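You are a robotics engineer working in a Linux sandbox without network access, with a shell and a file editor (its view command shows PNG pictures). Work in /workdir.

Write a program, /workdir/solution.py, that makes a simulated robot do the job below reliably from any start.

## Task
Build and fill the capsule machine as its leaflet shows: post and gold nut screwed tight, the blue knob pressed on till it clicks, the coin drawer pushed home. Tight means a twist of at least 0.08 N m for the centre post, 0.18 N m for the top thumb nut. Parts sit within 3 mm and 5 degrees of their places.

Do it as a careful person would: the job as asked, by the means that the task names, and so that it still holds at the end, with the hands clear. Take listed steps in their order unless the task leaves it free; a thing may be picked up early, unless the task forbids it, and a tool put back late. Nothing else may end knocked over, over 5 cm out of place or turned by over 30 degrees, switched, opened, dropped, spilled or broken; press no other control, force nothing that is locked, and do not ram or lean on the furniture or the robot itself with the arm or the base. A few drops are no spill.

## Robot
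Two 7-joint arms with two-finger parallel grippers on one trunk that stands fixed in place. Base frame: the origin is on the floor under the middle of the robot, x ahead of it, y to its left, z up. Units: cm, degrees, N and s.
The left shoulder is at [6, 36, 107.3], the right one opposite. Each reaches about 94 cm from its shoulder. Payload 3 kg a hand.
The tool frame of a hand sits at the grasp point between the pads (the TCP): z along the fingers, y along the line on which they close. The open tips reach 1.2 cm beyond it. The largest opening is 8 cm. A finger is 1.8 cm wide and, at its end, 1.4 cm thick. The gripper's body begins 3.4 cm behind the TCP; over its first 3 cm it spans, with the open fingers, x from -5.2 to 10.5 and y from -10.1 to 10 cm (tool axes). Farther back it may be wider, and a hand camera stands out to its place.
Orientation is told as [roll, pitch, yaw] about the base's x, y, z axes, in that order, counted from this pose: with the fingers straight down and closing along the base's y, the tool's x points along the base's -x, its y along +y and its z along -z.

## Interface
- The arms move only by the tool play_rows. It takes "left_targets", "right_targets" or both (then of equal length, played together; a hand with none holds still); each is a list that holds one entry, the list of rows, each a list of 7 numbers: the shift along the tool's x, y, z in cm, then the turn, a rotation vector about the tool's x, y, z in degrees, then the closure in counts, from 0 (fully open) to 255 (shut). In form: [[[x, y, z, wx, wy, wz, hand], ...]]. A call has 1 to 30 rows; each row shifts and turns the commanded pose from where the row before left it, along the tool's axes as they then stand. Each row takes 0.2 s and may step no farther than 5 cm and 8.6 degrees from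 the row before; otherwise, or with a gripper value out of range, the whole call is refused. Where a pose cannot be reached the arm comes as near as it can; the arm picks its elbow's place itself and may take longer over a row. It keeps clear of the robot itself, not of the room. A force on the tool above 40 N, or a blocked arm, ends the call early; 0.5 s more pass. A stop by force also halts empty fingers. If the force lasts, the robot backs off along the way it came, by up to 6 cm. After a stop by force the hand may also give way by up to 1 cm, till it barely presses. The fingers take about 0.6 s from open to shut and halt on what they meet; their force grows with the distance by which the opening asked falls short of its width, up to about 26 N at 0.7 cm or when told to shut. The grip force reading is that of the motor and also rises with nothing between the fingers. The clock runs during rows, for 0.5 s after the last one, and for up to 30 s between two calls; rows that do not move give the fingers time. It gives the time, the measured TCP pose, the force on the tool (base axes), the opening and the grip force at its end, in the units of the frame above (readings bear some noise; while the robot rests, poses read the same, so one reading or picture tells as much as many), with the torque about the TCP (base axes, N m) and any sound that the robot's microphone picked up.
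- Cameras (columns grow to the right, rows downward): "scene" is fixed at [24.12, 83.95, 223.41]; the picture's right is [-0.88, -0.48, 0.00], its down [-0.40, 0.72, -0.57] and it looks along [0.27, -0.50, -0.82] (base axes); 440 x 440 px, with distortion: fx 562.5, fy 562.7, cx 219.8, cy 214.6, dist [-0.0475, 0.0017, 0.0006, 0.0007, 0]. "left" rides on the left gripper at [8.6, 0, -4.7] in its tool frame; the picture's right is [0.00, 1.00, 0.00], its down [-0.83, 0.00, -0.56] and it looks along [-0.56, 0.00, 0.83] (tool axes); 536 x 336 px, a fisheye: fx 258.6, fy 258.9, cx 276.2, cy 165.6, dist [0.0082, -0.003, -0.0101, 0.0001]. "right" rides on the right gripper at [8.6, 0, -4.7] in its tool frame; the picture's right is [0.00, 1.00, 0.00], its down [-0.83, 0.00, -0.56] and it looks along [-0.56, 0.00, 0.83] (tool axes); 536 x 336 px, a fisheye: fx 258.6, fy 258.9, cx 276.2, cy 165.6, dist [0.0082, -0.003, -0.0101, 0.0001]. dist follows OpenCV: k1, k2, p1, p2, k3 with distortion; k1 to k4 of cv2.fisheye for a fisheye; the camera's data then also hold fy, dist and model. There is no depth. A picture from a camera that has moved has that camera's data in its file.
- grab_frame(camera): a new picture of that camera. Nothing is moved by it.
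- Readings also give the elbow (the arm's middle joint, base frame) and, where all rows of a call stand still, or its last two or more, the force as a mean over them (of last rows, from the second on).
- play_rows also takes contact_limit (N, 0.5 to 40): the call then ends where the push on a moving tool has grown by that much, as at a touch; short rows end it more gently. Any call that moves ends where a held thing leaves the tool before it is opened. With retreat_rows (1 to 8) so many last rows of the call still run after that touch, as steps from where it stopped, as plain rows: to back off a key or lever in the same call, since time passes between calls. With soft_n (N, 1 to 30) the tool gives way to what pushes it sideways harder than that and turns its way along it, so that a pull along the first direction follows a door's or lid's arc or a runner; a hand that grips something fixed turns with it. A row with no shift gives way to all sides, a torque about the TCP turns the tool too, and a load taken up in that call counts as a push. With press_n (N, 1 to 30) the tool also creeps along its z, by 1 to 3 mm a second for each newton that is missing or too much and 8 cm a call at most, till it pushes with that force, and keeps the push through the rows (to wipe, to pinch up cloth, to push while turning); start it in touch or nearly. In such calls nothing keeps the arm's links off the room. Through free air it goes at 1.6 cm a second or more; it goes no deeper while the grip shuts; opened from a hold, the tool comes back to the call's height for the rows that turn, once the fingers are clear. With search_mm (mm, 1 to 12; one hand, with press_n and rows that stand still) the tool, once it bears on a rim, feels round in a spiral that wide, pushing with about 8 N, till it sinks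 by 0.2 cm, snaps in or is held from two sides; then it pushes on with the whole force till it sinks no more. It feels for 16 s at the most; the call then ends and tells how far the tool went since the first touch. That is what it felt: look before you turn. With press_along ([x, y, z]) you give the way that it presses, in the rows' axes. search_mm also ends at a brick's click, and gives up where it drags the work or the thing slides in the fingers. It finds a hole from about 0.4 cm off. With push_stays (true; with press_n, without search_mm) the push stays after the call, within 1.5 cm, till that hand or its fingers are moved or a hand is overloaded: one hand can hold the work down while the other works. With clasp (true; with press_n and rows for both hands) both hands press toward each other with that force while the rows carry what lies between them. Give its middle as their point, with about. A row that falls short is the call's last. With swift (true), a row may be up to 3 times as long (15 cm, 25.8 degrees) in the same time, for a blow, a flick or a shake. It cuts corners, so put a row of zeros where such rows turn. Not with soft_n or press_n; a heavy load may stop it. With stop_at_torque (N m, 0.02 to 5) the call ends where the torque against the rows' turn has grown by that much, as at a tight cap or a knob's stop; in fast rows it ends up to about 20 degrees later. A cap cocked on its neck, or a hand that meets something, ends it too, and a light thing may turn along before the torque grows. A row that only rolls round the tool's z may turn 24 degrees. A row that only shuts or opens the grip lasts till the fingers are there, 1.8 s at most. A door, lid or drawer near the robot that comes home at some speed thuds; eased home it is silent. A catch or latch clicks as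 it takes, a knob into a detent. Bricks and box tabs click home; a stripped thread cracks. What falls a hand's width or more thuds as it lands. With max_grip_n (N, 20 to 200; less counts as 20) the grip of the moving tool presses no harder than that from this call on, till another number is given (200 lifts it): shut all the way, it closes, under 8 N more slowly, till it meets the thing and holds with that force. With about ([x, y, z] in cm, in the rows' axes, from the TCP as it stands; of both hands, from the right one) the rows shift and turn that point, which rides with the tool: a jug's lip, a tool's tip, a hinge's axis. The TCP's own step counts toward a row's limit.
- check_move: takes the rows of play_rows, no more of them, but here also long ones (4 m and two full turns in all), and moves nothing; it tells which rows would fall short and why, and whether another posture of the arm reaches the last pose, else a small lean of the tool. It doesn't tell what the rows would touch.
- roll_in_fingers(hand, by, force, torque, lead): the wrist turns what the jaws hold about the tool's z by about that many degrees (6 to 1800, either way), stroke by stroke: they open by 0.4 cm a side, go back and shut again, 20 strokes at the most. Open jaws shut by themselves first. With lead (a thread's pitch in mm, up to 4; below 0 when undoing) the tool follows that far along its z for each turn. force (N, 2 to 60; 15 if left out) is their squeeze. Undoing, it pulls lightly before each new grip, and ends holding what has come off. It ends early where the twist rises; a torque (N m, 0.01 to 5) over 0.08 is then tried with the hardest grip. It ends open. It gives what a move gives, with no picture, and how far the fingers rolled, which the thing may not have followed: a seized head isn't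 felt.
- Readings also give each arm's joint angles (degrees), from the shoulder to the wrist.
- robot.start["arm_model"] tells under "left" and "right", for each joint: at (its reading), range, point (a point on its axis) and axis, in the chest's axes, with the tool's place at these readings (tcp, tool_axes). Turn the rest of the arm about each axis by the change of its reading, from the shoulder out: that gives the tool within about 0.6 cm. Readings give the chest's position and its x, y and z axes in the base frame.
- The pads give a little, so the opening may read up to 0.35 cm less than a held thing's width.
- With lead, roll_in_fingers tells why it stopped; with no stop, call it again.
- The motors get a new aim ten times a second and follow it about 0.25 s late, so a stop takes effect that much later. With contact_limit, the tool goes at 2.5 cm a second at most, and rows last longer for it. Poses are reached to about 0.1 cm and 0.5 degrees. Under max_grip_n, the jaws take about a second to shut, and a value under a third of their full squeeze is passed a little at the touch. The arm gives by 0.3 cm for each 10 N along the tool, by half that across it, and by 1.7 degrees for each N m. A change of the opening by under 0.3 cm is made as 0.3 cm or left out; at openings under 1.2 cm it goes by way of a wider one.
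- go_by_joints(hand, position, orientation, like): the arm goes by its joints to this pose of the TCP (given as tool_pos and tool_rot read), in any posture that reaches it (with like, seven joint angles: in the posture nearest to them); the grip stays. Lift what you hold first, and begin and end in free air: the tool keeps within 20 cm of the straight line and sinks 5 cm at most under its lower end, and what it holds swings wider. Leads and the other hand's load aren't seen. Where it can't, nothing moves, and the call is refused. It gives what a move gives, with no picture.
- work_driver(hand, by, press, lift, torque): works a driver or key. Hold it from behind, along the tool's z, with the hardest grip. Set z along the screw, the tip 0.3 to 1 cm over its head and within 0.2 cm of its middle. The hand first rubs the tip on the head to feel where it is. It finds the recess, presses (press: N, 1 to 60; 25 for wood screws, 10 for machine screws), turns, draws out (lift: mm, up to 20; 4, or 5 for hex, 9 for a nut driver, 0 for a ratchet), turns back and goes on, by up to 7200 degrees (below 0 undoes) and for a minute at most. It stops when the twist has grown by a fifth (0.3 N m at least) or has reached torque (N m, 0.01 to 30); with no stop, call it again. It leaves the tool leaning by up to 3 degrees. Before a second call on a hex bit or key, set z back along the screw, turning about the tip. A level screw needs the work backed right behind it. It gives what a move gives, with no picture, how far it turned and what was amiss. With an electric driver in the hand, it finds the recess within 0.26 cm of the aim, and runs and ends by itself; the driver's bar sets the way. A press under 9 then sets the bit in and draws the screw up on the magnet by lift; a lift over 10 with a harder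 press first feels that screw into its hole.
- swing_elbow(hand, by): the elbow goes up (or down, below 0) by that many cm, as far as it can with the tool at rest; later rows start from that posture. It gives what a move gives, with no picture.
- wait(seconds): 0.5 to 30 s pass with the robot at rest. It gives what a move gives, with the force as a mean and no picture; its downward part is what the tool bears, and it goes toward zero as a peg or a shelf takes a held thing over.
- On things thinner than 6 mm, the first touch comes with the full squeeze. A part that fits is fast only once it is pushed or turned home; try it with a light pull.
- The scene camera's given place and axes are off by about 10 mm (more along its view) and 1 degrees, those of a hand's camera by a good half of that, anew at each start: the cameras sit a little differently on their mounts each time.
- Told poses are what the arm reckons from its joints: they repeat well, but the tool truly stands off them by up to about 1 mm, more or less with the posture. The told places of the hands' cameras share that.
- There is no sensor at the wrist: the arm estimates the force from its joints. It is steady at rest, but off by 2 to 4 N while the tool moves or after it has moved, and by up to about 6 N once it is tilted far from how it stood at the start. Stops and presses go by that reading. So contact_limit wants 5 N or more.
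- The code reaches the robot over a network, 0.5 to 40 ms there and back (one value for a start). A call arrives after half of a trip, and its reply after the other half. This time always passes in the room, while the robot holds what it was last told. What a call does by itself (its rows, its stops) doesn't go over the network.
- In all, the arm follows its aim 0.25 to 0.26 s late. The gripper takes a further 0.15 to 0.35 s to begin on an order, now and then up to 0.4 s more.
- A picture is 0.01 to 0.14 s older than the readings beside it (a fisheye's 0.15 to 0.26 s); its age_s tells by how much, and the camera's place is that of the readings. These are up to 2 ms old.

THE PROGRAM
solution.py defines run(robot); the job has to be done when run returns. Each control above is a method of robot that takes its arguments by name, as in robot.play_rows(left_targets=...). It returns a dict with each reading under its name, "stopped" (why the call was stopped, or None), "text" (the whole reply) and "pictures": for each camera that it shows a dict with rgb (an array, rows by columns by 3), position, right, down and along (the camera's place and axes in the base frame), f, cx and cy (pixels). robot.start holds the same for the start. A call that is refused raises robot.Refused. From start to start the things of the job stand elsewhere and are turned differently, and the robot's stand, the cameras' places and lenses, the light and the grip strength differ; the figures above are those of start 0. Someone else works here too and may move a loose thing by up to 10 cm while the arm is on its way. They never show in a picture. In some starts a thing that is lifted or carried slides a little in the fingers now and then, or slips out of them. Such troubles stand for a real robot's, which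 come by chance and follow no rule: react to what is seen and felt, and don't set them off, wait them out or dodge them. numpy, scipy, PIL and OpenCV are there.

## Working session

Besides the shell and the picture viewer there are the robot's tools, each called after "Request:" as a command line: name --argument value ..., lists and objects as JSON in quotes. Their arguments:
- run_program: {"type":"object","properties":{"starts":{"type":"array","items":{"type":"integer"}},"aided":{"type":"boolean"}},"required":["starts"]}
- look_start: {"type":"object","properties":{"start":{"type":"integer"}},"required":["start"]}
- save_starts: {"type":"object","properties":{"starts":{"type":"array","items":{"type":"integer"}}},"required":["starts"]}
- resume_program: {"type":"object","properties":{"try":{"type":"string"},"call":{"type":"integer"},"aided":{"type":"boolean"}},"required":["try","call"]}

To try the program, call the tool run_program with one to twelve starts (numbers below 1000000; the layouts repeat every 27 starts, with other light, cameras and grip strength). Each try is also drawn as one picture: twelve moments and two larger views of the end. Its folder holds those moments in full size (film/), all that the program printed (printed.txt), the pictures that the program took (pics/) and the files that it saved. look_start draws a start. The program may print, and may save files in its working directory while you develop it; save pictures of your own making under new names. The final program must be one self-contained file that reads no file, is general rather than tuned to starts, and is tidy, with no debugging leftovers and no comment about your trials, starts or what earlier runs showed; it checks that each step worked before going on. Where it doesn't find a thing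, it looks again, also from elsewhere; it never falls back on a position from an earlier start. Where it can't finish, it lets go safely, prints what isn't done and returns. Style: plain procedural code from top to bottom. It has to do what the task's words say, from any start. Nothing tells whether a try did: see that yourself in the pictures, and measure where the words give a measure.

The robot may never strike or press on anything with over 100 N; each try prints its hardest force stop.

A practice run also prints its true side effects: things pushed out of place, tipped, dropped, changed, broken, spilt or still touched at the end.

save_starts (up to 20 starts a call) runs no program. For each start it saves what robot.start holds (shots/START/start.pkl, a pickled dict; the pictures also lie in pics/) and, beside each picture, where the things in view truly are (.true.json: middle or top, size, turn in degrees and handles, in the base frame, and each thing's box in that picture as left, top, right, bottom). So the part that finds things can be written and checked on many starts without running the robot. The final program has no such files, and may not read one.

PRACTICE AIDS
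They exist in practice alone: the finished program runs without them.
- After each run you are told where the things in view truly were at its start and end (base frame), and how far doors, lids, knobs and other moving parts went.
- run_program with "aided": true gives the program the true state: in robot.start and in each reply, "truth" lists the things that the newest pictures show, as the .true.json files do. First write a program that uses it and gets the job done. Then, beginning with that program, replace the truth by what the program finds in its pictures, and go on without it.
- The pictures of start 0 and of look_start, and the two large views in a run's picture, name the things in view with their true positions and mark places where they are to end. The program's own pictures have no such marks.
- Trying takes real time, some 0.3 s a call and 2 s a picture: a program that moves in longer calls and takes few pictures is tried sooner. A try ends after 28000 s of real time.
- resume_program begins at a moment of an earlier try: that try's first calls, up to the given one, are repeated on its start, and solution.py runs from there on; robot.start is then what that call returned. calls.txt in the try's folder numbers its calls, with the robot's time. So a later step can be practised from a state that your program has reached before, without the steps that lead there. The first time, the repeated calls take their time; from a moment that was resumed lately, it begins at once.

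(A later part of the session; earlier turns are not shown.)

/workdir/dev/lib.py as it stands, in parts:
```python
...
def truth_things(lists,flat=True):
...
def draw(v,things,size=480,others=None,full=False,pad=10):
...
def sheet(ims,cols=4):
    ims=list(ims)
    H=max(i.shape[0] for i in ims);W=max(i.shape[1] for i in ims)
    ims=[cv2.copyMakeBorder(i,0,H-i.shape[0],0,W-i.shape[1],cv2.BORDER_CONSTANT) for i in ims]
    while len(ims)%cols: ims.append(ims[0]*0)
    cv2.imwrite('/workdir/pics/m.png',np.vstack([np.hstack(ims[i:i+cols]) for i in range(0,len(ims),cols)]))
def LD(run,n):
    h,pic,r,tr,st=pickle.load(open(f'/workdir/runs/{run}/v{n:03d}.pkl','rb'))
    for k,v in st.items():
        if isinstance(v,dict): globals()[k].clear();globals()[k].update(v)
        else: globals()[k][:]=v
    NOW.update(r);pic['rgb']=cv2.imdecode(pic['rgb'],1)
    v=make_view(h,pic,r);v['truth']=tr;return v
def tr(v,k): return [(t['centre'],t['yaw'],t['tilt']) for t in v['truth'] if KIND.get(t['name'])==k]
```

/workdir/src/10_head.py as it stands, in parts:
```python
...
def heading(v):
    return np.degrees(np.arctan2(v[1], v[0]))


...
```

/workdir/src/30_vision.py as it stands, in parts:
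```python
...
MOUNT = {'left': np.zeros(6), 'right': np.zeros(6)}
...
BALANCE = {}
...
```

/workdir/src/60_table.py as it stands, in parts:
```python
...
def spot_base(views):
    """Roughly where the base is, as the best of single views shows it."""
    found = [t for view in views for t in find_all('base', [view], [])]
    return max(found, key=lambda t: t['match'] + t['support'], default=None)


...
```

```bash
cd /workdir; cat src/70_handling.py
```

```text
# ---------------------------------------------------------------- taking parts and seating them

# The width that the jaws read on a part, the TCP's height on it, and the least height of the fingertips.
GRIPS = {'base': (1.19, 7.75, 0), 'wheel': (2.18, 0, 1.35), 'capsule': (2.64, 2.45, 1.0), 'post': (0.55, 8.1, 0),
         'tube': (0.32, 6.6, 0), 'lid': (2.49, 3.55, 2.1), 'nut': (2.9, 0, 0.15), 'knob': (3.08, 0, 0.15),
         'drawer': (1.13, 0, 0.15)}
# A part's places on the machine, and how far off them it is looked at on its way in.
SEATS = {'wheel': ([(0, 0, 6.0)], 5 * Z), 'capsule': ([(x, y, 6.4) for x, y in POCKETS], 3.8 * Z),
         'post': ([(0, 0, 8.85)], 2 * Z), 'tube': ([(0, 0, 6.0)], 13 * Z), 'lid': ([(0, 0, 12.45)], 6.5 * Z),
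         'nut': ([(0, 0, 17.0)], 1.8 * Z), 'knob': ([(*PIN, 4.02)], 3.5 * Z),
         'drawer': ([(-10.42, -3.29, 0.36)], 7 * Z - 5.7 * X)}
TILTS = (0, 10, -10, 20, -20, -30, -40, -45)


def holds(kind):
    """Every way to hold a part, each as the part in the tool's frame."""
    width, height, floor = GRIPS[kind]
    for yaw in (0, 180) if kind == 'drawer' else range(0, max(SHAPES[kind]['period'], 1), 15):
        for R in (hand_axes(yaw, tilt) for tilt in TILTS):
            for off in {'tube': [5.65 * R[:, 1], -5.65 * R[:, 1]], 'drawer': [-3 * X]}.get(kind, [ZERO]):
                p = off + max(height, floor + tip_drop(R)) * Z
                yield {**relative(new_thing(kind, ZERO), p, R), 'width': width}


def holding(hold, thing, above=0):
    """The hand's pose that holds a thing in this way, so high above its place."""
    R = thing['R'] @ hold['R'].T
    return thing['p'] - R @ hold['p'] + above * Z, R


def alike(thing):
    """The thing in every turn about its own axis that makes no difference."""
    return [{**thing, 'R': thing['R'] @ turn(yaw * Z)} for yaw in range(0, 360, SHAPES[thing['kind']]['period'] or 15)]


def ranked(hand, hold, places, room, points):
    """The places at which a hand can have a thing so held, with that much room between it and the open jaws."""
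    costs = [awkwardness(hand, *holding(hold, t), hold['width'] + room, points, t) for t in places]
    return [(costs[i], places[i]) for i in np.argsort(costs) if costs[i] < np.inf]


def on_machine(seat):
    base = first('base')
    return placed(seat, base['p'], base['R'])


def free_seats(kind):
    taken = [part['p'] for part in first('base')['parts'] if part['kind'] == kind]
    return [new_thing(kind, p) for p in SEATS[kind][0] if all(np.linalg.norm(q - p) > 1 for q in taken)]


def way_to(hand, start, goal, above):
    """A rough path by which to ask whether the arm can get from one pose down to another."""
    z = max(start[0][2], goal[0][2] + above)
    return [(np.r_[start[0][:2], z], start[1]), (np.r_[goal[0][:2], z], goal[1]), goal]


def grip_options(thing, goals):
    """Ways to take a thing and put it at one of the goals, the best first. In a tight corner the jaws open
    less, or they stand off to one side of a squat thing and sweep it to their middle as they shut."""
    points, options = obstacles(thing), []
    styles = [(2.0, 0), (1.0, 0)] + [(4.8, 1.9), (4.8, -1.9)] * (thing['kind'] in ('nut', 'knob', 'capsule'))
    for room, sweep in styles:
        for hand in free_hands():
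            for hold in holds(thing['kind']):
                grip = {**hold, 'p': hold['p'] + sweep * Y, 'sweep': sweep, 'room': room}
                picks = ranked(hand, grip, alike(thing), room, points)[:4]
                ends = ranked(hand, hold, goals, 0.8, points)[:2] if picks and goals else [(0, None)]
                options += [(a + b + abs(room - 2) / 2, hand, grip, pick, end and holding(hold, end))
                            for a, pick in picks for b, end in ends]
        options.sort(key=lambda option: option[0])
        if options and options[0][0] < 1.5:
            break
    return options


def plan_grip(robot, thing, goals):
    """The hand and the grip of the best of those ways that the arm can follow."""
    for _, hand, grip, pick, goal in grip_options(thing, goals)[:60]:
        make_room(robot, hand)
        start = holding(grip, pick)
        if can_follow(robot, hand, way_to(hand, pose(hand), start, 7) + way_to(hand, start, goal, 7)):
            thing['R'] = pick['R']
            return hand, grip
    return None


def reach_down(robot, hand, p, R):
    """Lowers open jaws round a thing."""
    settle(robot, hand, p + 3.5 * Z, R)
    if move(robot, hand, p, R, step=0.5, contact_limit=8) and pose(hand)[0][2] > p[2] + 0.25:
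        raise Setback('the open fingers met something')
    settle(robot, hand, p, R)


def shut_on(robot, hand, width):
    set_opening(robot, hand, 0)
    if abs(NOW[hand + '_width'] - width) > 0.25:
        set_opening(robot, hand, max(width, NOW[hand + '_width']) + 1)
        raise Setback('the fingers did not close on it as they should')


def take(robot, thing, hand, grip):
    """Grips a thing where it stands. Returns False if things have been moved, so that a new plan is needed."""
    set_opening(robot, hand, grip['width'] + grip['room'])
    if not locate(robot, view_from(robot, hand, *holding(grip, thing, 7)), thing):
        return False
    reach_down(robot, hand, *holding(grip, thing))
    shut_on(robot, hand, grip['width'])
    held = relative(thing, *pose(hand))
    held['p'][1] = grip['p'][1] - grip['sweep']
    HELD[hand] = {**held, 'width': NOW[hand + '_width']}
    THINGS[:] = without(THINGS, thing)
    return True


def let_go(robot, hand, above=5):
    """Opens the jaws just enough and lifts them away; returns the thing as it was left."""
    held = HELD.pop(hand)
    thing = placed(held, *pose(hand))
    set_opening(robot, hand, held['width'] + 0.8)
    rise(robot, hand, above)
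    return thing


def set_down(robot, hand):
    """Leaves what the hand holds standing on the table."""
    thing = let_go(robot, hand)
    THINGS.append({**thing, 'p': np.r_[thing['p'][:2], TABLE], 'R': turn(heading(thing['R'][:, 0]) * Z)})
    locate(robot, look(robot, hand), THINGS[-1])


def free_spots(thing):
    """The thing at a few clear places where both its hand and the cameras work well."""
    points = obstacles(thing)
    points = points[points[:, 2] < TABLE + 3, :2]
    spots = [np.array([x, y, TABLE]) for x in range(62, 76, 2) for y in range(-26, 28, 2)]
    spots.sort(key=lambda p: -min(np.linalg.norm(points - p[:2], axis=1).min(), 13) + 0.02 * np.linalg.norm(p - thing['p']))
    return [{**thing, 'p': p, 'R': np.eye(3)} for p in spots[:4]]


def stand_aside(robot, hand):
    """Stands what the hand holds at a clear place on the table."""
    spots = [t for spot in free_spots(placed(HELD[hand], *pose(hand))) for t in alike(spot)]
    for _, spot in ranked(hand, HELD[hand], spots, 0.8, obstacles()):
        if can_follow(robot, hand, way_to(hand, pose(hand), holding(HELD[hand], spot), 3)):
            travel(robot, hand, *holding(HELD[hand], spot, 3))
            check_hold(look(robot, hand))
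            move(robot, hand, *holding(HELD[hand], spot, -0.1), step=0.4, contact_limit=6)
            return set_down(robot, hand)
    raise Setback('there is no place to put it down')


def fetch(robot, kind):
    """Returns a hand that holds the part. One that can't be taken where it stands in a way that
    lets it be seated is first stood elsewhere."""
    for _ in range(7):
        for hand in HELD:
            if HELD[hand]['kind'] == kind:
                return hand
        seats = [t for seat in free_seats(kind) for t in alike(on_machine(seat))]
        things = sorted((t for t in THINGS if t['kind'] == kind), key=lambda t: t['p'][0])
        thing, plan = next(((t, plan) for t in things if (plan := plan_grip(robot, t, seats))), (things[0], None))
        if plan:
            take(robot, thing, *plan)
            continue
        plan = plan_grip(robot, thing, [t for spot in free_spots(thing) for t in alike(spot)])
        if not plan:
            raise Unfinished(f"can't get at the {kind}")
        if take(robot, thing, *plan):
            stand_aside(robot, plan[0])
    raise Setback('it was never where it had been seen')


def check_hold(view):
    """Corrects the hold by a view; returns False if the part has slid or turned between the fingers."""
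    hand = view['hand']
    p, R = pose(hand)
    thing, others = placed(HELD[hand], p, R), all_but(HELD[hand])
    best = fit(thing, [view], others, shifts(0.1, Z) + shifts(0.02, R[:, 1]), (3, 2, 1.5), p)
    for motions in shifts(0.4, Z), shifts(0.4, R[:, 0], R[:, 2]) + turns(8, R[:, 1]):
        if best['support'] < 0.6:
            guesses = [shifted(thing, amount * motion, p) for motion in motions for amount in (-2, -1, 0, 1, 2)]
            slid = max((fit(t, [view], others, motions, (7, 4, 2.5, 1.5, 1.5), p) for t in guesses), key=lambda t: t['support'])
            if slid['support'] > max(best['support'] + 0.2, 0.65):
                best = slid
    if np.linalg.norm(best['p'] - thing['p']) < 0.13 and np.linalg.norm(turn_of(best['R'].T @ thing['R'])) < 2:
        return True
    HELD[hand] = relative(best, p, R)
    return False


def bring_over_seat(robot, hand):
    """Carries the part to just off its seat, by what the camera shows of both; returns that seat."""
    kind, base = HELD[hand]['kind'], first('base')
    off = SEATS[kind][1]
    places = [t for seat in free_seats(kind) for t in alike(on_machine(seat))]
    now = wrist_turn(hand, *pose(hand))
    options = ranked(hand, HELD[hand], places, 0.8, obstacles())
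    options.sort(key=lambda o: o[0] + 0.002 * abs(wrist_turn(hand, *holding(HELD[hand], o[1])) - now))
    make_room(robot, hand)
    for _, place in options[:20]:
        if can_follow(robot, hand, way_to(hand, pose(hand), holding(HELD[hand], place), off[2])):
            break
    else:
        stand_aside(robot, hand)
        raise Setback("the hand can't take it to its seat")
    seat = relative(place, base['p'], base['R'])
    stop = {**seat, 'p': seat['p'] + off}
    view = view_from(robot, hand, *holding(HELD[hand], on_machine(stop)))
    check_hold(view)
    if not locate(robot, view, base):
        raise Setback('things have been moved')
    settle(robot, hand, *holding(HELD[hand], on_machine(stop)), 0.06)
    return seat


def press(robot, hand, force, way=-Z, **options):
    return play(robot, hand, [np.zeros(6)] * 5, press_n=force, press_along=(way @ pose(hand)[1]).tolist(), **options)


def short_of(hand, seat):
    """From the held part to its seat."""
    return on_machine(seat)['p'] - placed(HELD[hand], *pose(hand))['p']


def lower(robot, hand, seat, slack=0.25):
    """Lowers the held part on to its seat, and feels for the way in where it meets a rim."""
    for _ in range(3):
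        move(robot, hand, pose(hand)[0] + (short_of(hand, seat)[2] - 0.15) * Z, step=0.4, contact_limit=6)
        if short_of(hand, seat)[2] < -slack and check_hold(look(robot, hand)):
            press(robot, hand, 6, search_mm=3)
        if np.linalg.norm(short_of(hand, seat)[:2]) > 0.55:
            break
        if short_of(hand, seat)[2] > -slack:
            return
    raise Setback('it would not go down on to its seat')


def sits(view, seat):
    """Whether the view shows a part on that seat."""
    base = first('base')
    fitted = fit({**base, 'parts': base['parts'] + [seat]}, [view], all_but(base))
    if fitted['support'] > 0.6:
        base.update(p=fitted['p'], R=fitted['R'])
    part = fit(on_machine(seat), [view], all_but(), shifts(0.1, X, Y) + shifts(0.03, Z), (4, 2.5, 1.5, 1.5))
    return part['support'] > 0.45 and np.linalg.norm(part['p'] - on_machine(seat)['p']) < 0.3


def leave_seated(robot, hand, seat):
    part = let_go(robot, hand)
    for _ in range(2):
        if sits(look(robot, hand), seat):
            first('base')['parts'].append(seat)
            return
        rise(robot, hand, 4)
    LOST.append(part)
    raise Setback('it does not sit where it should')


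def seat_part(robot, kind):
    hand = fetch(robot, kind)
    seat = bring_over_seat(robot, hand)
    lower(robot, hand, seat)
    leave_seated(robot, hand, seat)
```

```bash
cd /workdir; cat src/80_steps.py; cat dev/hooks.py dev/lib.py dev/lg.sh dev/mk.sh
```

```text
# ---------------------------------------------------------------- the steps

def seated(kind):
    return next((part for part in first('base')['parts'] if part['kind'] == kind), None)


def place_cost(base, shift, points):
    """How badly the base would stand: out of the arms' reach, in the way to the nut, or close to other things."""
    p, nut = base['p'] + shift, first('nut')['p']
    right, left, far = (np.linalg.norm((q - SHOULDER[hand])[:2]) for q, hand in ((p, 'right'), (p, 'left'), (nut, 'left')))
    to_nut, gap = (distance(q, p, base['R'], bulk(base)) for q in (nut[None], points))
    return (2 * max(0, right - 78) + 0.5 * max(0, left - 83) + max(0, np.clip(5 + 1.2 * (far - 82), 6, 11.5) - to_nut)
            + 10 * max(0, 1.3 - gap) + 0.3 * np.linalg.norm(shift) + 2 * max(0, 69 - p[0]))


def draw_base_near(robot):
    """Moves the base by a few cm if the arms need that to work on it and behind it."""
    for _ in range(4):
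        base = first('base')
        points = obstacles(base)
        points = points[np.linalg.norm(points - base['p'], axis=1) < 24]
        shift = min((r * turn(a * Z) @ X for r in range(8) for a in range(0, 360, 15)), key=lambda s: place_cost(base, s, points))
        if place_cost(base, shift, points) > place_cost(base, ZERO, points) - 1:
            return
        plan = plan_grip(robot, base, [{**base, 'p': base['p'] + shift}])
        if not plan:
            return
        if take(robot, base, *plan):
            hand = plan[0]
            p, R = pose(hand)
            rise(robot, hand, 0.6)
            move(robot, hand, p + shift + 0.6 * Z, R, step=0.5)
            move(robot, hand, p + shift, R, step=0.3)
            set_down(robot, hand)


def seat_wheel(robot):
    draw_base_near(robot)
    seat_part(robot, 'wheel')


def grip_on_axle(robot, kind, width, height, tilts, sweep):
    """Brings open jaws round the post or the nut, with room to turn them clockwise by sweep. Returns the hand."""
    for _ in range(5):
        base, part, options = first('base'), seated(kind), []
        rest = {**base, 'parts': [t for t in base['parts'] if t['kind'] not in (kind, 'post')]}
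        points = np.vstack([obstacles(base), surface(rest)])
        for hand in SHOULDER:
            for tilt in tilts:
                hold = relative(new_thing(kind, ZERO), height * Z, hand_axes(0, tilt))
                for place in alike(on_machine(part)):
                    start = holding(hold, place)
                    poses = [start, (start[0], turn(-sweep * Z) @ start[1])]
                    cost = sum(awkwardness(hand, p, R, width + 1.5, points, place) for p, R in poses)
                    options.append((cost + 0.002 * abs(wrist_turn(hand, *start) - wrist_turn(hand, *pose(hand))), hand, poses))
        for cost, hand, poses in sorted(options, key=lambda option: option[0])[:30]:
            make_room(robot, hand)
            if cost < np.inf and can_follow(robot, hand, way_to(hand, pose(hand), poses[0], 7) + poses[1:]):
                break
        else:
            raise Setback('no hand can get at it')
        p, R = poses[0]
        set_opening(robot, hand, width + 1.5)
        if locate(robot, view_from(robot, hand, p + 4 * Z, R), base):
            reach_down(robot, hand, np.r_[base['p'][:2], p[2]], R)
            return hand
    raise Setback('the machine would not stay in its place')


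def spin_down(robot, hand, most, force, torque):
    """Screws what is between the jaws down; returns whether it took up that torque."""
    rolled, tight = 0, False
    for _ in range(10):
        stopped = call(robot, 'roll_in_fingers', hand=hand, by=min(most - rolled, 1800), force=force, torque=torque, lead=1)
        CLOSURE[hand] = int(255 * (1 - NOW[hand + '_width'] / 8))
        rolled += NOW['fingers rolled']
        tight = 'torque asked for' in (stopped or '')
        if stopped or rolled > most - 10:
            break
    rise(robot, hand, 4)
    return tight


def twist_on_hand(robot, hand):
    readings = []
    for _ in range(3):
        call(robot, 'wait', seconds=0.5)
        readings.append(NOW[hand + '_moment'][2])
    return np.mean(readings)


def spin_post(robot):
    spin_down(robot, grip_on_axle(robot, 'post', 0.55, 7.15, [0], 0), 1400, 15, 0.05)
    seated('post')['p'][2] = 8.55


def tighten_post(robot):
    """The post's thin end slips in the jaws, so the last turn is given on its sleeve. It is tight when the
    heavy base begins to turn along, or when the sleeve keeps slipping under a firm twist."""
    GRIPS['base'] = (1.55, 11.8, 0)
    draw_base_near(robot)
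    hand = grip_on_axle(robot, 'post', 1.55, 3.25, [-40, -45], 30)
    base, (p, R), firm = first('base'), pose(hand), 0
    for _ in range(16):
        shut_on(robot, hand, 1.55)
        before = refit(look(robot, hand), base)['R'][:, 0]
        for _ in range(5):
            play(robot, hand, [np.r_[ZERO, -3 * pose(hand)[1][2]]] * 2)
            fitted = refit(look(robot, hand), base)
            along = wrap(heading(before) - heading(fitted['R'][:, 0]))
            if along > 1.5:
                break
        base.update(p=fitted['p'], R=fitted['R'])
        loaded = twist_on_hand(robot, hand)
        set_opening(robot, hand, 2.6)
        firm = firm + 1 if loaded - twist_on_hand(robot, hand) > 0.1 else 0
        if along > 1.5 or firm == 2:
            return rise(robot, hand, 8)
        move(robot, hand, np.r_[base['p'][:2], p[2]], R)
    raise Setback('it does not get tight')


def screw_nut(robot):
    nut = seated('nut')
    for torque in 0.28, 0.28, 0.22:
        hand = grip_on_axle(robot, 'nut', 2.9, 1.2, [0], 0)
        tight = spin_down(robot, hand, 2700, 60, torque)
        view = look(robot, hand)
        locate(robot, view, first('base'))
        others = [t for t in with_parts(all_but()) if t['kind'] != 'nut']
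        fits = [fit(on_machine(new_thing('nut', z * Z)), [view], [{**t, 'parts': []} for t in others], shifts(0.3, Z)) for z in (16.4, 17)]
        nut['p'] = (max(fits, key=lambda t: t['support'])['p'][2] - TABLE) * Z
        if tight and nut['p'][2] < 16.55:
            return
    raise Setback('it does not get tight')


def press_till_click(robot, hand):
    for force in 14, 22, 30:
        press(robot, hand, force)
        if 'snap' in NOW['text'] or 'click' in NOW['text']:
            return True
    return False


def press_knob(robot):
    """Presses the knob on as it is held, and, if that brings no click, once more with the fingertips."""
    hand = fetch(robot, 'knob')
    seat = bring_over_seat(robot, hand)
    lower(robot, hand, seat, 0.45)
    p, R = pose(hand)
    clicked = press_till_click(robot, hand)
    leave_seated(robot, hand, seat)
    if not clicked:
        set_opening(robot, hand, 0)
        move(robot, hand, p + Z, R, step=0.4, contact_limit=6)
        clicked = press_till_click(robot, hand)
        rise(robot, hand, 5)
    if not clicked:
        THINGS.append(on_machine(first('base')['parts'].pop()))
        raise Setback('it did not click')


def push_drawer(robot):
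    """Slides the drawer in till it meets its stop; on the way it makes sure that it isn't shoving the machine."""
    hand = fetch(robot, 'drawer')
    seat = bring_over_seat(robot, hand)
    base = first('base')
    way = base['R'][:, 0]
    front, partway = (on_machine({**seat, 'p': seat['p'] - back * X}) for back in (5.7, 3.6))
    if move(robot, hand, *holding(HELD[hand], front, 0.4), step=0.5, contact_limit=8):
        raise Setback('it met something in front of its slot')
    check_hold(look(robot, hand))
    settle(robot, hand, *holding(HELD[hand], front, 0.1), 0.06)
    move(robot, hand, *holding(HELD[hand], partway, 0.1), step=0.3, contact_limit=9)
    if fit(base, [look(robot, hand)], all_but(base), shifts(0.1, way) + shifts(0.03, Y, Z), (4, 2.5, 1.5))['support'] > 0.35:
        for limit in 7, 10:
            move(robot, hand, pose(hand)[0] + (short_of(hand, seat) @ way + 0.35) * way, step=0.3, contact_limit=limit)
            if short_of(hand, seat) @ way < -0.1:
                break
        if short_of(hand, seat) @ way < 0.15:
            return leave_seated(robot, hand, seat)
    move(robot, hand, *holding(HELD[hand], front, 0.1), step=0.4)
    raise Setback('it would not go into its slot')


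def recover(robot):
    """Gets the hands clear after a setback, and finds what they have lost."""
    for hand in SHOULDER:
        if has_slipped(hand):
            LOST.append(placed(HELD.pop(hand), *pose(hand)))
        if hand not in HELD:
            set_opening(robot, hand, max(NOW[hand + '_width'], 1.5))
        if pose(hand)[0][2] < TABLE + 22:
            rise(robot, hand, min(12, TABLE + 24 - pose(hand)[0][2]))
            if LOST:
                take_stock([look(robot, hand)])
    look_around(robot)


def attempt(robot, step, *arguments):
    for tries in range(6):
        try:
            if tries:
                recover(robot)
            return step(robot, *arguments)
        except (Setback, robot.Refused) as setback:
            reason = setback
    raise Unfinished(reason)


def withdraw(robot):
    """Puts down whatever is still held, and takes the hands clear."""
    for hand in SHOULDER:
        try:
            if hand in HELD and not has_slipped(hand):
                make_room(robot, hand)
                stand_aside(robot, hand)
            HELD.pop(hand, None)
            set_opening(robot, hand, max(NOW[hand + '_width'], 1.5))
            park(robot, hand)
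        except (Setback, Unfinished, robot.Refused) as trouble:
            print(f'The {hand} hand could not be taken clear: {trouble}')


STEPS = [('look the table over', survey), ('put the wheel on the axle', seat_wheel),
         *[(f'put in capsule {n}', seat_part, 'capsule') for n in (1, 2, 3, 4)],
         ('put the post on the stud', seat_part, 'post'), ('screw the post down', spin_post),
         ('tighten the post', tighten_post), ('put the tube in', seat_part, 'tube'),
         ('put the lid on', seat_part, 'lid'), ('put the nut on', seat_part, 'nut'), ('screw the nut tight', screw_nut),
         ('press the knob on', press_knob), ('push the drawer home', push_drawer)]


def run(robot):
    NOW.update(robot.start)
    for i, (_, step, *arguments) in enumerate(STEPS):
        try:
            attempt(robot, step, *arguments)
        except Unfinished as reason:
            print(f'Stopped: {reason}. Not done: ' + ', '.join(name for name, *_ in STEPS[i:]))
            break
    else:
        print('The machine is built and filled.')
    withdraw(robot)


# ================================================================ DEV HOOKS
import pickle, copy, time, traceback
np.set_printoptions(precision=2, suppress=True, linewidth=200)
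_LOG = open('log.txt', 'w'); _N = [0]; _CALLS = [0]; _TRUTH = {}; _DEPTH = [0]
_KIND = {'capsule machine base': 'base', 'capsule wheel': 'wheel', 'ring capsule': 'capsule', 'hopper tube': 'tube', 'hopper lid': 'lid', 'coin drawer': 'drawer', 'centre post': 'post', 'top thumb nut': 'nut', 'turn knob': 'knob', 'post holder': 'holder'}
_MID = {'base': (-3.15, 0, 4.78), 'wheel': (0, 0, 1.25), 'capsule': (0, 0, 1.73), 'tube': (0, 0, 3.6), 'lid': (0, 0, 1.95), 'drawer': (0, 0, 0.92), 'post': (0, 0, 4.45), 'nut': (0, 0, 0.9), 'knob': (0, 0, 0.9), 'holder': (0, 0, 1)}
def _log(*a):
    print('%6.1f #%d' % (NOW.get('t', 0), _CALLS[0]), *a, file=_LOG, flush=True)
def _err(t):
    c = [u for u in _TRUTH.get('l') or [] if _KIND.get(u['name']) == t['kind']]
    if not c: return ''
    mid = t['p'] + t['R'] @ _MID[t['kind']]
    u = min(c, key=lambda u: np.linalg.norm(mid - u['centre'])); per = SHAPES[t['kind']]['period']
    return 'err %s%s%s' % (mid - u['centre'], ' dyaw %.0f' % wrap(heading(t['R'][:, 0]) - u['yaw'] - 90, per) if per else '', ' tilt %.0f/%s' % (lean(t), u['tilt']) if u['tilt'] or lean(t) > 0.7 else '')
def _state():
    return copy.deepcopy(dict(MOUNT=MOUNT, LEVEL=LEVEL, BALANCE=BALANCE, CLOSURE=CLOSURE, HELD=HELD, THINGS=THINGS, LOST=LOST))
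class _Robot:
    def __init__(s, r): s.r = r; s.start = r.start; s.Refused = r.Refused
    def __getattr__(s, name):
        def f(**k):
            _CALLS[0] += 1
            try: r = getattr(s.r, name)(**k)
            except s.Refused as e: _log('!! refused', name, str(e)[:200]); raise
            if name == 'grab_frame':
                _TRUTH['l'] = r.get('truth'); h = k['camera']; pic = dict(r['pictures'][h]); _N[0] += 1
                pic['rgb'] = cv2.imencode('.png', pic['rgb'])[1]
                pickle.dump((h, pic, {a: b for a, b in NOW.items() if a != 'pictures'}, r.get('truth'), _state()), open('v%03d.pkl' % _N[0], 'wb'))
                _log('   look', _N[0], h, pose(h)[0], *(['held', _err(placed(HELD[h], *pose(h)))] if h in HELD else []))
            elif name == 'check_move':
                if 'every row is in reach' not in r['text']: _log('   check', r['text'][:200].replace('\n', ' | '))
            elif name != 'wait':
                h = k.get('hand') or ('left' if 'left_targets' in k else 'right')
                extra = [l[:110] for l in r['text'].split('\n') if not l.startswith(('t:', 'left_', 'right_', 'chest', 'stops so')) and 'joints allow' not in l]
                opts = {a: b for a, b in k.items() if 'targets' not in a and a not in ('hand', 'press_along')}
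                if extra or opts or _TRUTH.get('verbose'): _log('   ', name[:4], h, opts, r[h + '_tool_pos'], 'F', r[h + '_ft_force'], 'M', r[h + '_moment'], 'w', r[h + '_width'], *extra)
            return r
        return f
def _wrap(name, show=None, before=None):
    g = globals().get(name)
    if not g: return
    def f(*a, **k):
        if before: before(*a, **k)
        t0 = time.process_time()
        try:
            r = g(*a, **k)
        except (Setback, Unfinished) as e:
            if not getattr(e, 'told', 0): _log('!!', type(e).__name__, 'in', name, e); e.told = 1
            raise
        if show: show(r, *a, cpu=time.process_time() - t0)
        return r
    globals()[name] = f
def _step(name):
    def b(*a, **k):
        _log('==', name, *[x for x in a[1:] if isinstance(x, (str, int, float))])
        pickle.dump({**_state(), 'CLUTTER': CLUTTER}, open('state%d.pkl' % _CALLS[0], 'wb'))
    _wrap(name, before=b)
for _n in 'survey draw_base_near seat_part spin_post tighten_post screw_nut press_knob push_drawer look_around recover withdraw stand_aside'.split(): _step(_n)
_wrap('calibrate', lambda r, b, v, *a, cpu: _log('  calib', v[0]['hand'], '%.2f' % r['support'], _err(r), MOUNT[v[0]['hand']]))
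_wrap('take_stock', lambda r, v, cpu: _log('  stock cpu %.1f' % cpu, 'LOST', [t['kind'] for t in LOST], [(t['kind'], t['p'][:2].round(1).tolist()) for t in THINGS]))
_wrap('refit', lambda r, v, t, cpu: _log('     refit', t['kind'], 'sup %.2f seen %d match %.2f' % (r['support'], r['seen'], r['match']), 'moved', r['p'] - t['p'], _err(r)) if t is _TRUTH.get('target') or r['match'] < 0.5 or t['kind'] == 'tube' else 0)
_wrap('locate', lambda r, *a, cpu: r or _log('  !locate False'), lambda robot, v, t: _TRUTH.update(target=t))
def _plan(r, robot, t, g, cpu):
    if not r: return _log('  !plan none', t['kind'], t['p'])
    p, R = holding(r[1], t)
    _log('  plan', t['kind'], t['p'], r[0], 'yaw %.0f tilt %.0f room %.1f cpu %.1f' % (wrap(heading(R[:, 1]) - 90), np.degrees(np.arcsin(-R[2, 0])), r[1]['room'], cpu))
_wrap('plan_grip', _plan)
_wrap('take', lambda r, robot, t, h, *a, cpu: r and _log('  held w %.2f' % NOW[h + '_width'], 'off', HELD[h]['p'] - a[0]['p'], _err(placed(HELD[h], *pose(h)))))
_wrap('check_hold', lambda r, v, cpu: r or _log('  !slid', _err(placed(HELD[v['hand']], *pose(v['hand'])))))
_wrap('bring_over_seat', lambda r, robot, h, cpu: _log('  over seat', r['p'], 'yaw %.0f' % wrap(heading(pose(h)[1][:, 1]) - 90)))
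_wrap('lower', lambda r, robot, h, s, *a, cpu: _log('  lowered; short', short_of(h, s)))
def _left(r, robot, h, seat, cpu):
    b = [u for u in _TRUTH.get('l') or [] if 'base' in u['name']]
    _log('  seated', seat['kind'], _err(on_machine(seat)), '| base', _err(first('base')))
_wrap('leave_seated', _left)
_wrap('twist_on_hand', lambda r, robot, h, cpu: _log('    twist %.3f' % r, 'yaw %.1f' % wrap(heading(pose(h)[1][:, 1]) - 90), 'w', NOW[h + '_width'], 'F', NOW[h + '_ft_force']))
_wrap('tighten_post', lambda r, robot, cpu: _log('  tight; base', _err(first('base'))))
_wrap('screw_nut', lambda r, robot, cpu: _log('  nut at', seated('nut')['p'], _err(on_machine(seated('nut')))))
_wrap('sits', lambda r, v, s, cpu: r or _log('  !sits not', _err(on_machine(s))))
for _n in 'travel settle play grip_on_axle spin_down fetch reach_down shut_on attempt'.split(): _wrap(_n)
_run = run
STEPS[:] = [(n, globals()[f.__name__], *a) for n, f, *a in STEPS]
def run(robot):
    try:
        if 'RESUME' in globals():
            NOW.update(robot.start); st = pickle.load(open(RESUME, 'rb'))
            for k, v in st.items():
                if isinstance(v, dict): globals()[k].update(v)
                else: globals()[k][:] = v
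            resumed(_Robot(robot))
        else:
            _run(_Robot(robot))
        _log('END')
    except Exception:
        _log('CRASH', traceback.format_exc()[-900:])
import glob,pickle,sys,time
exec(''.join(open(f).read() for f in sorted(glob.glob('/workdir/src/[0-9]*.py'))))
np.set_printoptions(precision=2,suppress=True,linewidth=160)
def LV(path):
    pic,r,tr=pickle.load(open(path,'rb')); h='left' if path.split('/')[-1][0]=='l' else 'right'
    v=make_view(h,pic,r); v['truth']=tr; v['name']=path; return v
def views(s,run='015'): return [LV(f) for f in sorted(glob.glob(f'/workdir/runs/{run}_start{s}/[lr][0-9].pkl'))]
KIND={'capsule machine base':'base','capsule wheel':'wheel','ring capsule':'capsule','hopper tube':'tube','hopper lid':'lid','coin drawer':'drawer','centre post':'post','top thumb nut':'nut','turn knob':'knob','post holder':'holder'}
MID={'base':(-3.15,0,4.78),'wheel':(0,0,1.25),'capsule':(0,0,1.73),'tube':(0,0,3.6),'lid':(0,0,1.95),'drawer':(0,0,0.92),'post':(0,0,4.45),'nut':(0,0,0.9),'knob':(0,0,0.9),'holder':(0,0,1)}
def truth_things(lists,flat=True):
    seen={}
    for l in lists:
        for t in l or []:
            if t['name'] in KIND: seen[(t['name'],tuple(t['centre']))]=t
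    out=[]
    for t in seen.values():
        k=KIND[t['name']];R=turn((t['yaw']+90)*Z);p=np.array(t['centre'])-R@MID[k]
        if flat: p[2]=74.5 if k=='post' else 74
        out.append(new_thing(k,p,R))
    return out
def draw(v,things,size=480,others=None,full=False,pad=10):
    uv=np.vstack([project(v,outline(v,t,things if others is None else others)[0]) for t in things]+[np.zeros((0,2))])
    if full or not len(uv): c=np.array([268,168.]);s=size/536;H=int(336*s)
    else: c=(uv.min(0)+uv.max(0))/2;s=size/((uv.max(0)-uv.min(0)).max()+2*pad);H=size
    A=np.array([[-s,0,size/2+s*c[0]],[0,-s,H/2+s*c[1]]])
    im=cv2.warpAffine(v['rgb'],A,(size,H),flags=cv2.INTER_CUBIC).clip(0,255).astype(np.uint8)[...,::-1].copy()
    col=(255,0,255) if things and things[0]['kind']=='drawer' else (0,255,0)
    for q in uv@A[:,:2].T+A[:,2]: cv2.circle(im,tuple(np.round(q*16).astype(int)),16,col,-1,cv2.LINE_AA,4)
    return im
def sheet(ims,cols=4):
    ims=list(ims)
    H=max(i.shape[0] for i in ims);W=max(i.shape[1] for i in ims)
    ims=[cv2.copyMakeBorder(i,0,H-i.shape[0],0,W-i.shape[1],cv2.BORDER_CONSTANT) for i in ims]
    while len(ims)%cols: ims.append(ims[0]*0)
    cv2.imwrite('/workdir/pics/m.png',np.vstack([np.hstack(ims[i:i+cols]) for i in range(0,len(ims),cols)]))
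def LD(run,n):
    h,pic,r,tr,st=pickle.load(open(f'/workdir/runs/{run}/v{n:03d}.pkl','rb'))
    for k,v in st.items():
        if isinstance(v,dict): globals()[k].clear();globals()[k].update(v)
        else: globals()[k][:]=v
    NOW.update(r);pic['rgb']=cv2.imdecode(pic['rgb'],1)
    v=make_view(h,pic,r);v['truth']=tr;return v
def tr(v,k): return [(t['centre'],t['yaw'],t['tilt']) for t in v['truth'] if KIND.get(t['name'])==k]
#!/bin/sh
sed -E "s/(left|right) joints allow a turn about the tool's z of: \[[^]]*\]//; s/stopped in row [0-9]+ \((left|right) hand\): the force on the tool changed.*/CONTACT/; s/ M \[[^]]*\]//; s/the (left|right) tool went since the first touch/went/; s/stopped in row [0-9]+ \((left|right) hand\)://" "$1" | grep -vE "play (left|right) \{\} \[[^]]*\] F \[[^]]*\] w [0-9.]+ *$" | grep -vE "contact_limit.: 8\} \[[^]]*\] F \[[^]]*\] w [0-9.]+ *$" | grep -v "seen 0 " | cut -c1-${2:-170}
#!/bin/sh
cd /workdir; cat src/[0-9]*.py > solution.py
[ "$1" = final ] || cat dev/hooks.py $1 >> solution.py
python3 -c "import ast;ast.parse(open('/workdir/solution.py').read())" && wc -l solution.py
```

```bash
cd /workdir; dev/lg.sh runs/022_start0/log.txt | head -70; ls runs/022_start0 | head -80 | tr '\n' ' '
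```

```text
   0.0 #0 == survey
   6.4 #4    look 1 right [ 63.85 -11.22  92.94]
  10.8 #7    look 2 right [72.65 -2.36 93.22]
  15.1 #10    look 3 right [71.84 -7.84 92.41]
  19.4 #13    look 4 right [ 76.33 -10.9   93.19]
  23.9 #16    look 5 right [70.95 -5.61 93.19]
  27.6 #19    look 6 right [71.97 -6.07 96.03]
  31.2 #22    look 7 right [ 74.08 -31.89  95.94]
  34.7 #25    look 8 right [ 57.94 -12.07  95.92]
  42.8 #28    look 9 right [ 63.89 -11.39  92.99]
  47.1 #31    look 10 right [72.86 -2.52 93.19]
  51.5 #34    look 11 right [71.93 -7.92 92.4 ]
  55.8 #37    look 12 right [ 76.54 -11.13  93.16]
  60.3 #40    look 13 right [71.1  -5.75 93.24]
  64.0 #43    look 14 right [ 79.98 -20.    96.01]
  67.2 #46    look 15 right [ 64.01 -20.03  96.06]
  74.7 #49    look 16 right [ 64.14 -11.54  93.02]
  79.0 #52    look 17 right [73.16 -2.86 93.16]
  83.4 #55    look 18 right [72.17 -8.28 92.41]
  87.7 #58    look 19 right [ 76.77 -11.36  93.21]
  92.2 #61    look 20 right [71.34 -5.98 93.22]
  96.0 #64    look 21 right [72.02 -6.06 96.01]
  99.6 #67    look 22 right [ 73.96 -31.97  96.07]
 103.2 #70    look 23 right [ 58.09 -11.94  95.99]
 111.1 #73    look 24 right [ 63.88 -11.39  93.  ]
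 115.4 #76    look 25 right [72.91 -2.62 93.15]
 119.8 #79    look 26 right [71.92 -7.98 92.42]
 124.1 #82    look 27 right [ 76.59 -11.2   93.12]
 128.6 #85    look 28 right [71.07 -5.77 93.28]
 128.6 #85 !! Unfinished in survey can't find the base
 128.6 #85 == withdraw
 135.4 #86 END
calls.txt film film.png log.txt pics printed.txt solution.py state0.pkl state85.pkl v001.pkl v002.pkl v003.pkl v004.pkl v005.pkl v006.pkl v007.pkl v008.pkl v009.pkl v010.pkl v011.pkl v012.pkl v013.pkl v014.pkl v015.pkl v016.pkl v017.pkl v018.pkl v019.pkl v020.pkl v021.pkl v022.pkl v023.pkl v024.pkl v025.pkl v026.pkl v027.pkl v028.pkl 
```

```bash
cd /workdir; cat > /tmp/a.py <<'E'
exec(open('/workdir/dev/lib.py').read())
vs=[LD('022_start0',n) for n in range(1,6)]
print(BALANCE,MOUNT)
ims=[]
for v in vs:
    b=spot_base([v]); print(b and (b['p'],heading(b['R'][:,0]),b['match'],b['support']),tr(v,'base'))
    T=[t for t in truth_things([v['truth']]) if t['kind']=='base']
    ims.append(draw(v,[b] if b else T,536,full=True))
    ims.append(np.dstack([v['masks']['red']*255]*3).astype(np.uint8))
sheet(ims[4:6]+ims[8:10],2)
E
python3 /tmp/a.py
```

```text
{'left': array([0.96, 0.92, 0.88], dtype=float32), 'right': array([0.9 , 0.86, 0.83], dtype=float32)} {'left': array([0., 0., 0., 0., 0., 0.]), 'right': array([0., 0., 0., 0., 0., 0.])}
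(array([78.35, -5.57, 74.  ]), np.float64(5.722664157065897), np.float64(0.8027177147391391), np.float64(0.5830815709969789)) [([75.0, -6.2, 78.8], -84.0, 0)]
None [([75.0, -6.2, 78.8], -84.0, 0)]
(array([78.24, -5.46, 74.  ]), np.float64(6.072016446757084), np.float64(0.8654026595916783), np.float64(0.3948220064724919)) [([75.0, -6.2, 78.8], -84.0, 0)]
(array([78.15, -5.61, 74.  ]), np.float64(5.939485724965512), np.float64(0.9016301292861157), np.float64(0.5037878787878788)) [([75.0, -6.2, 78.8], -84.0, 0)]
None [([75.0, -6.2, 78.8], -84.0, 0)]
```

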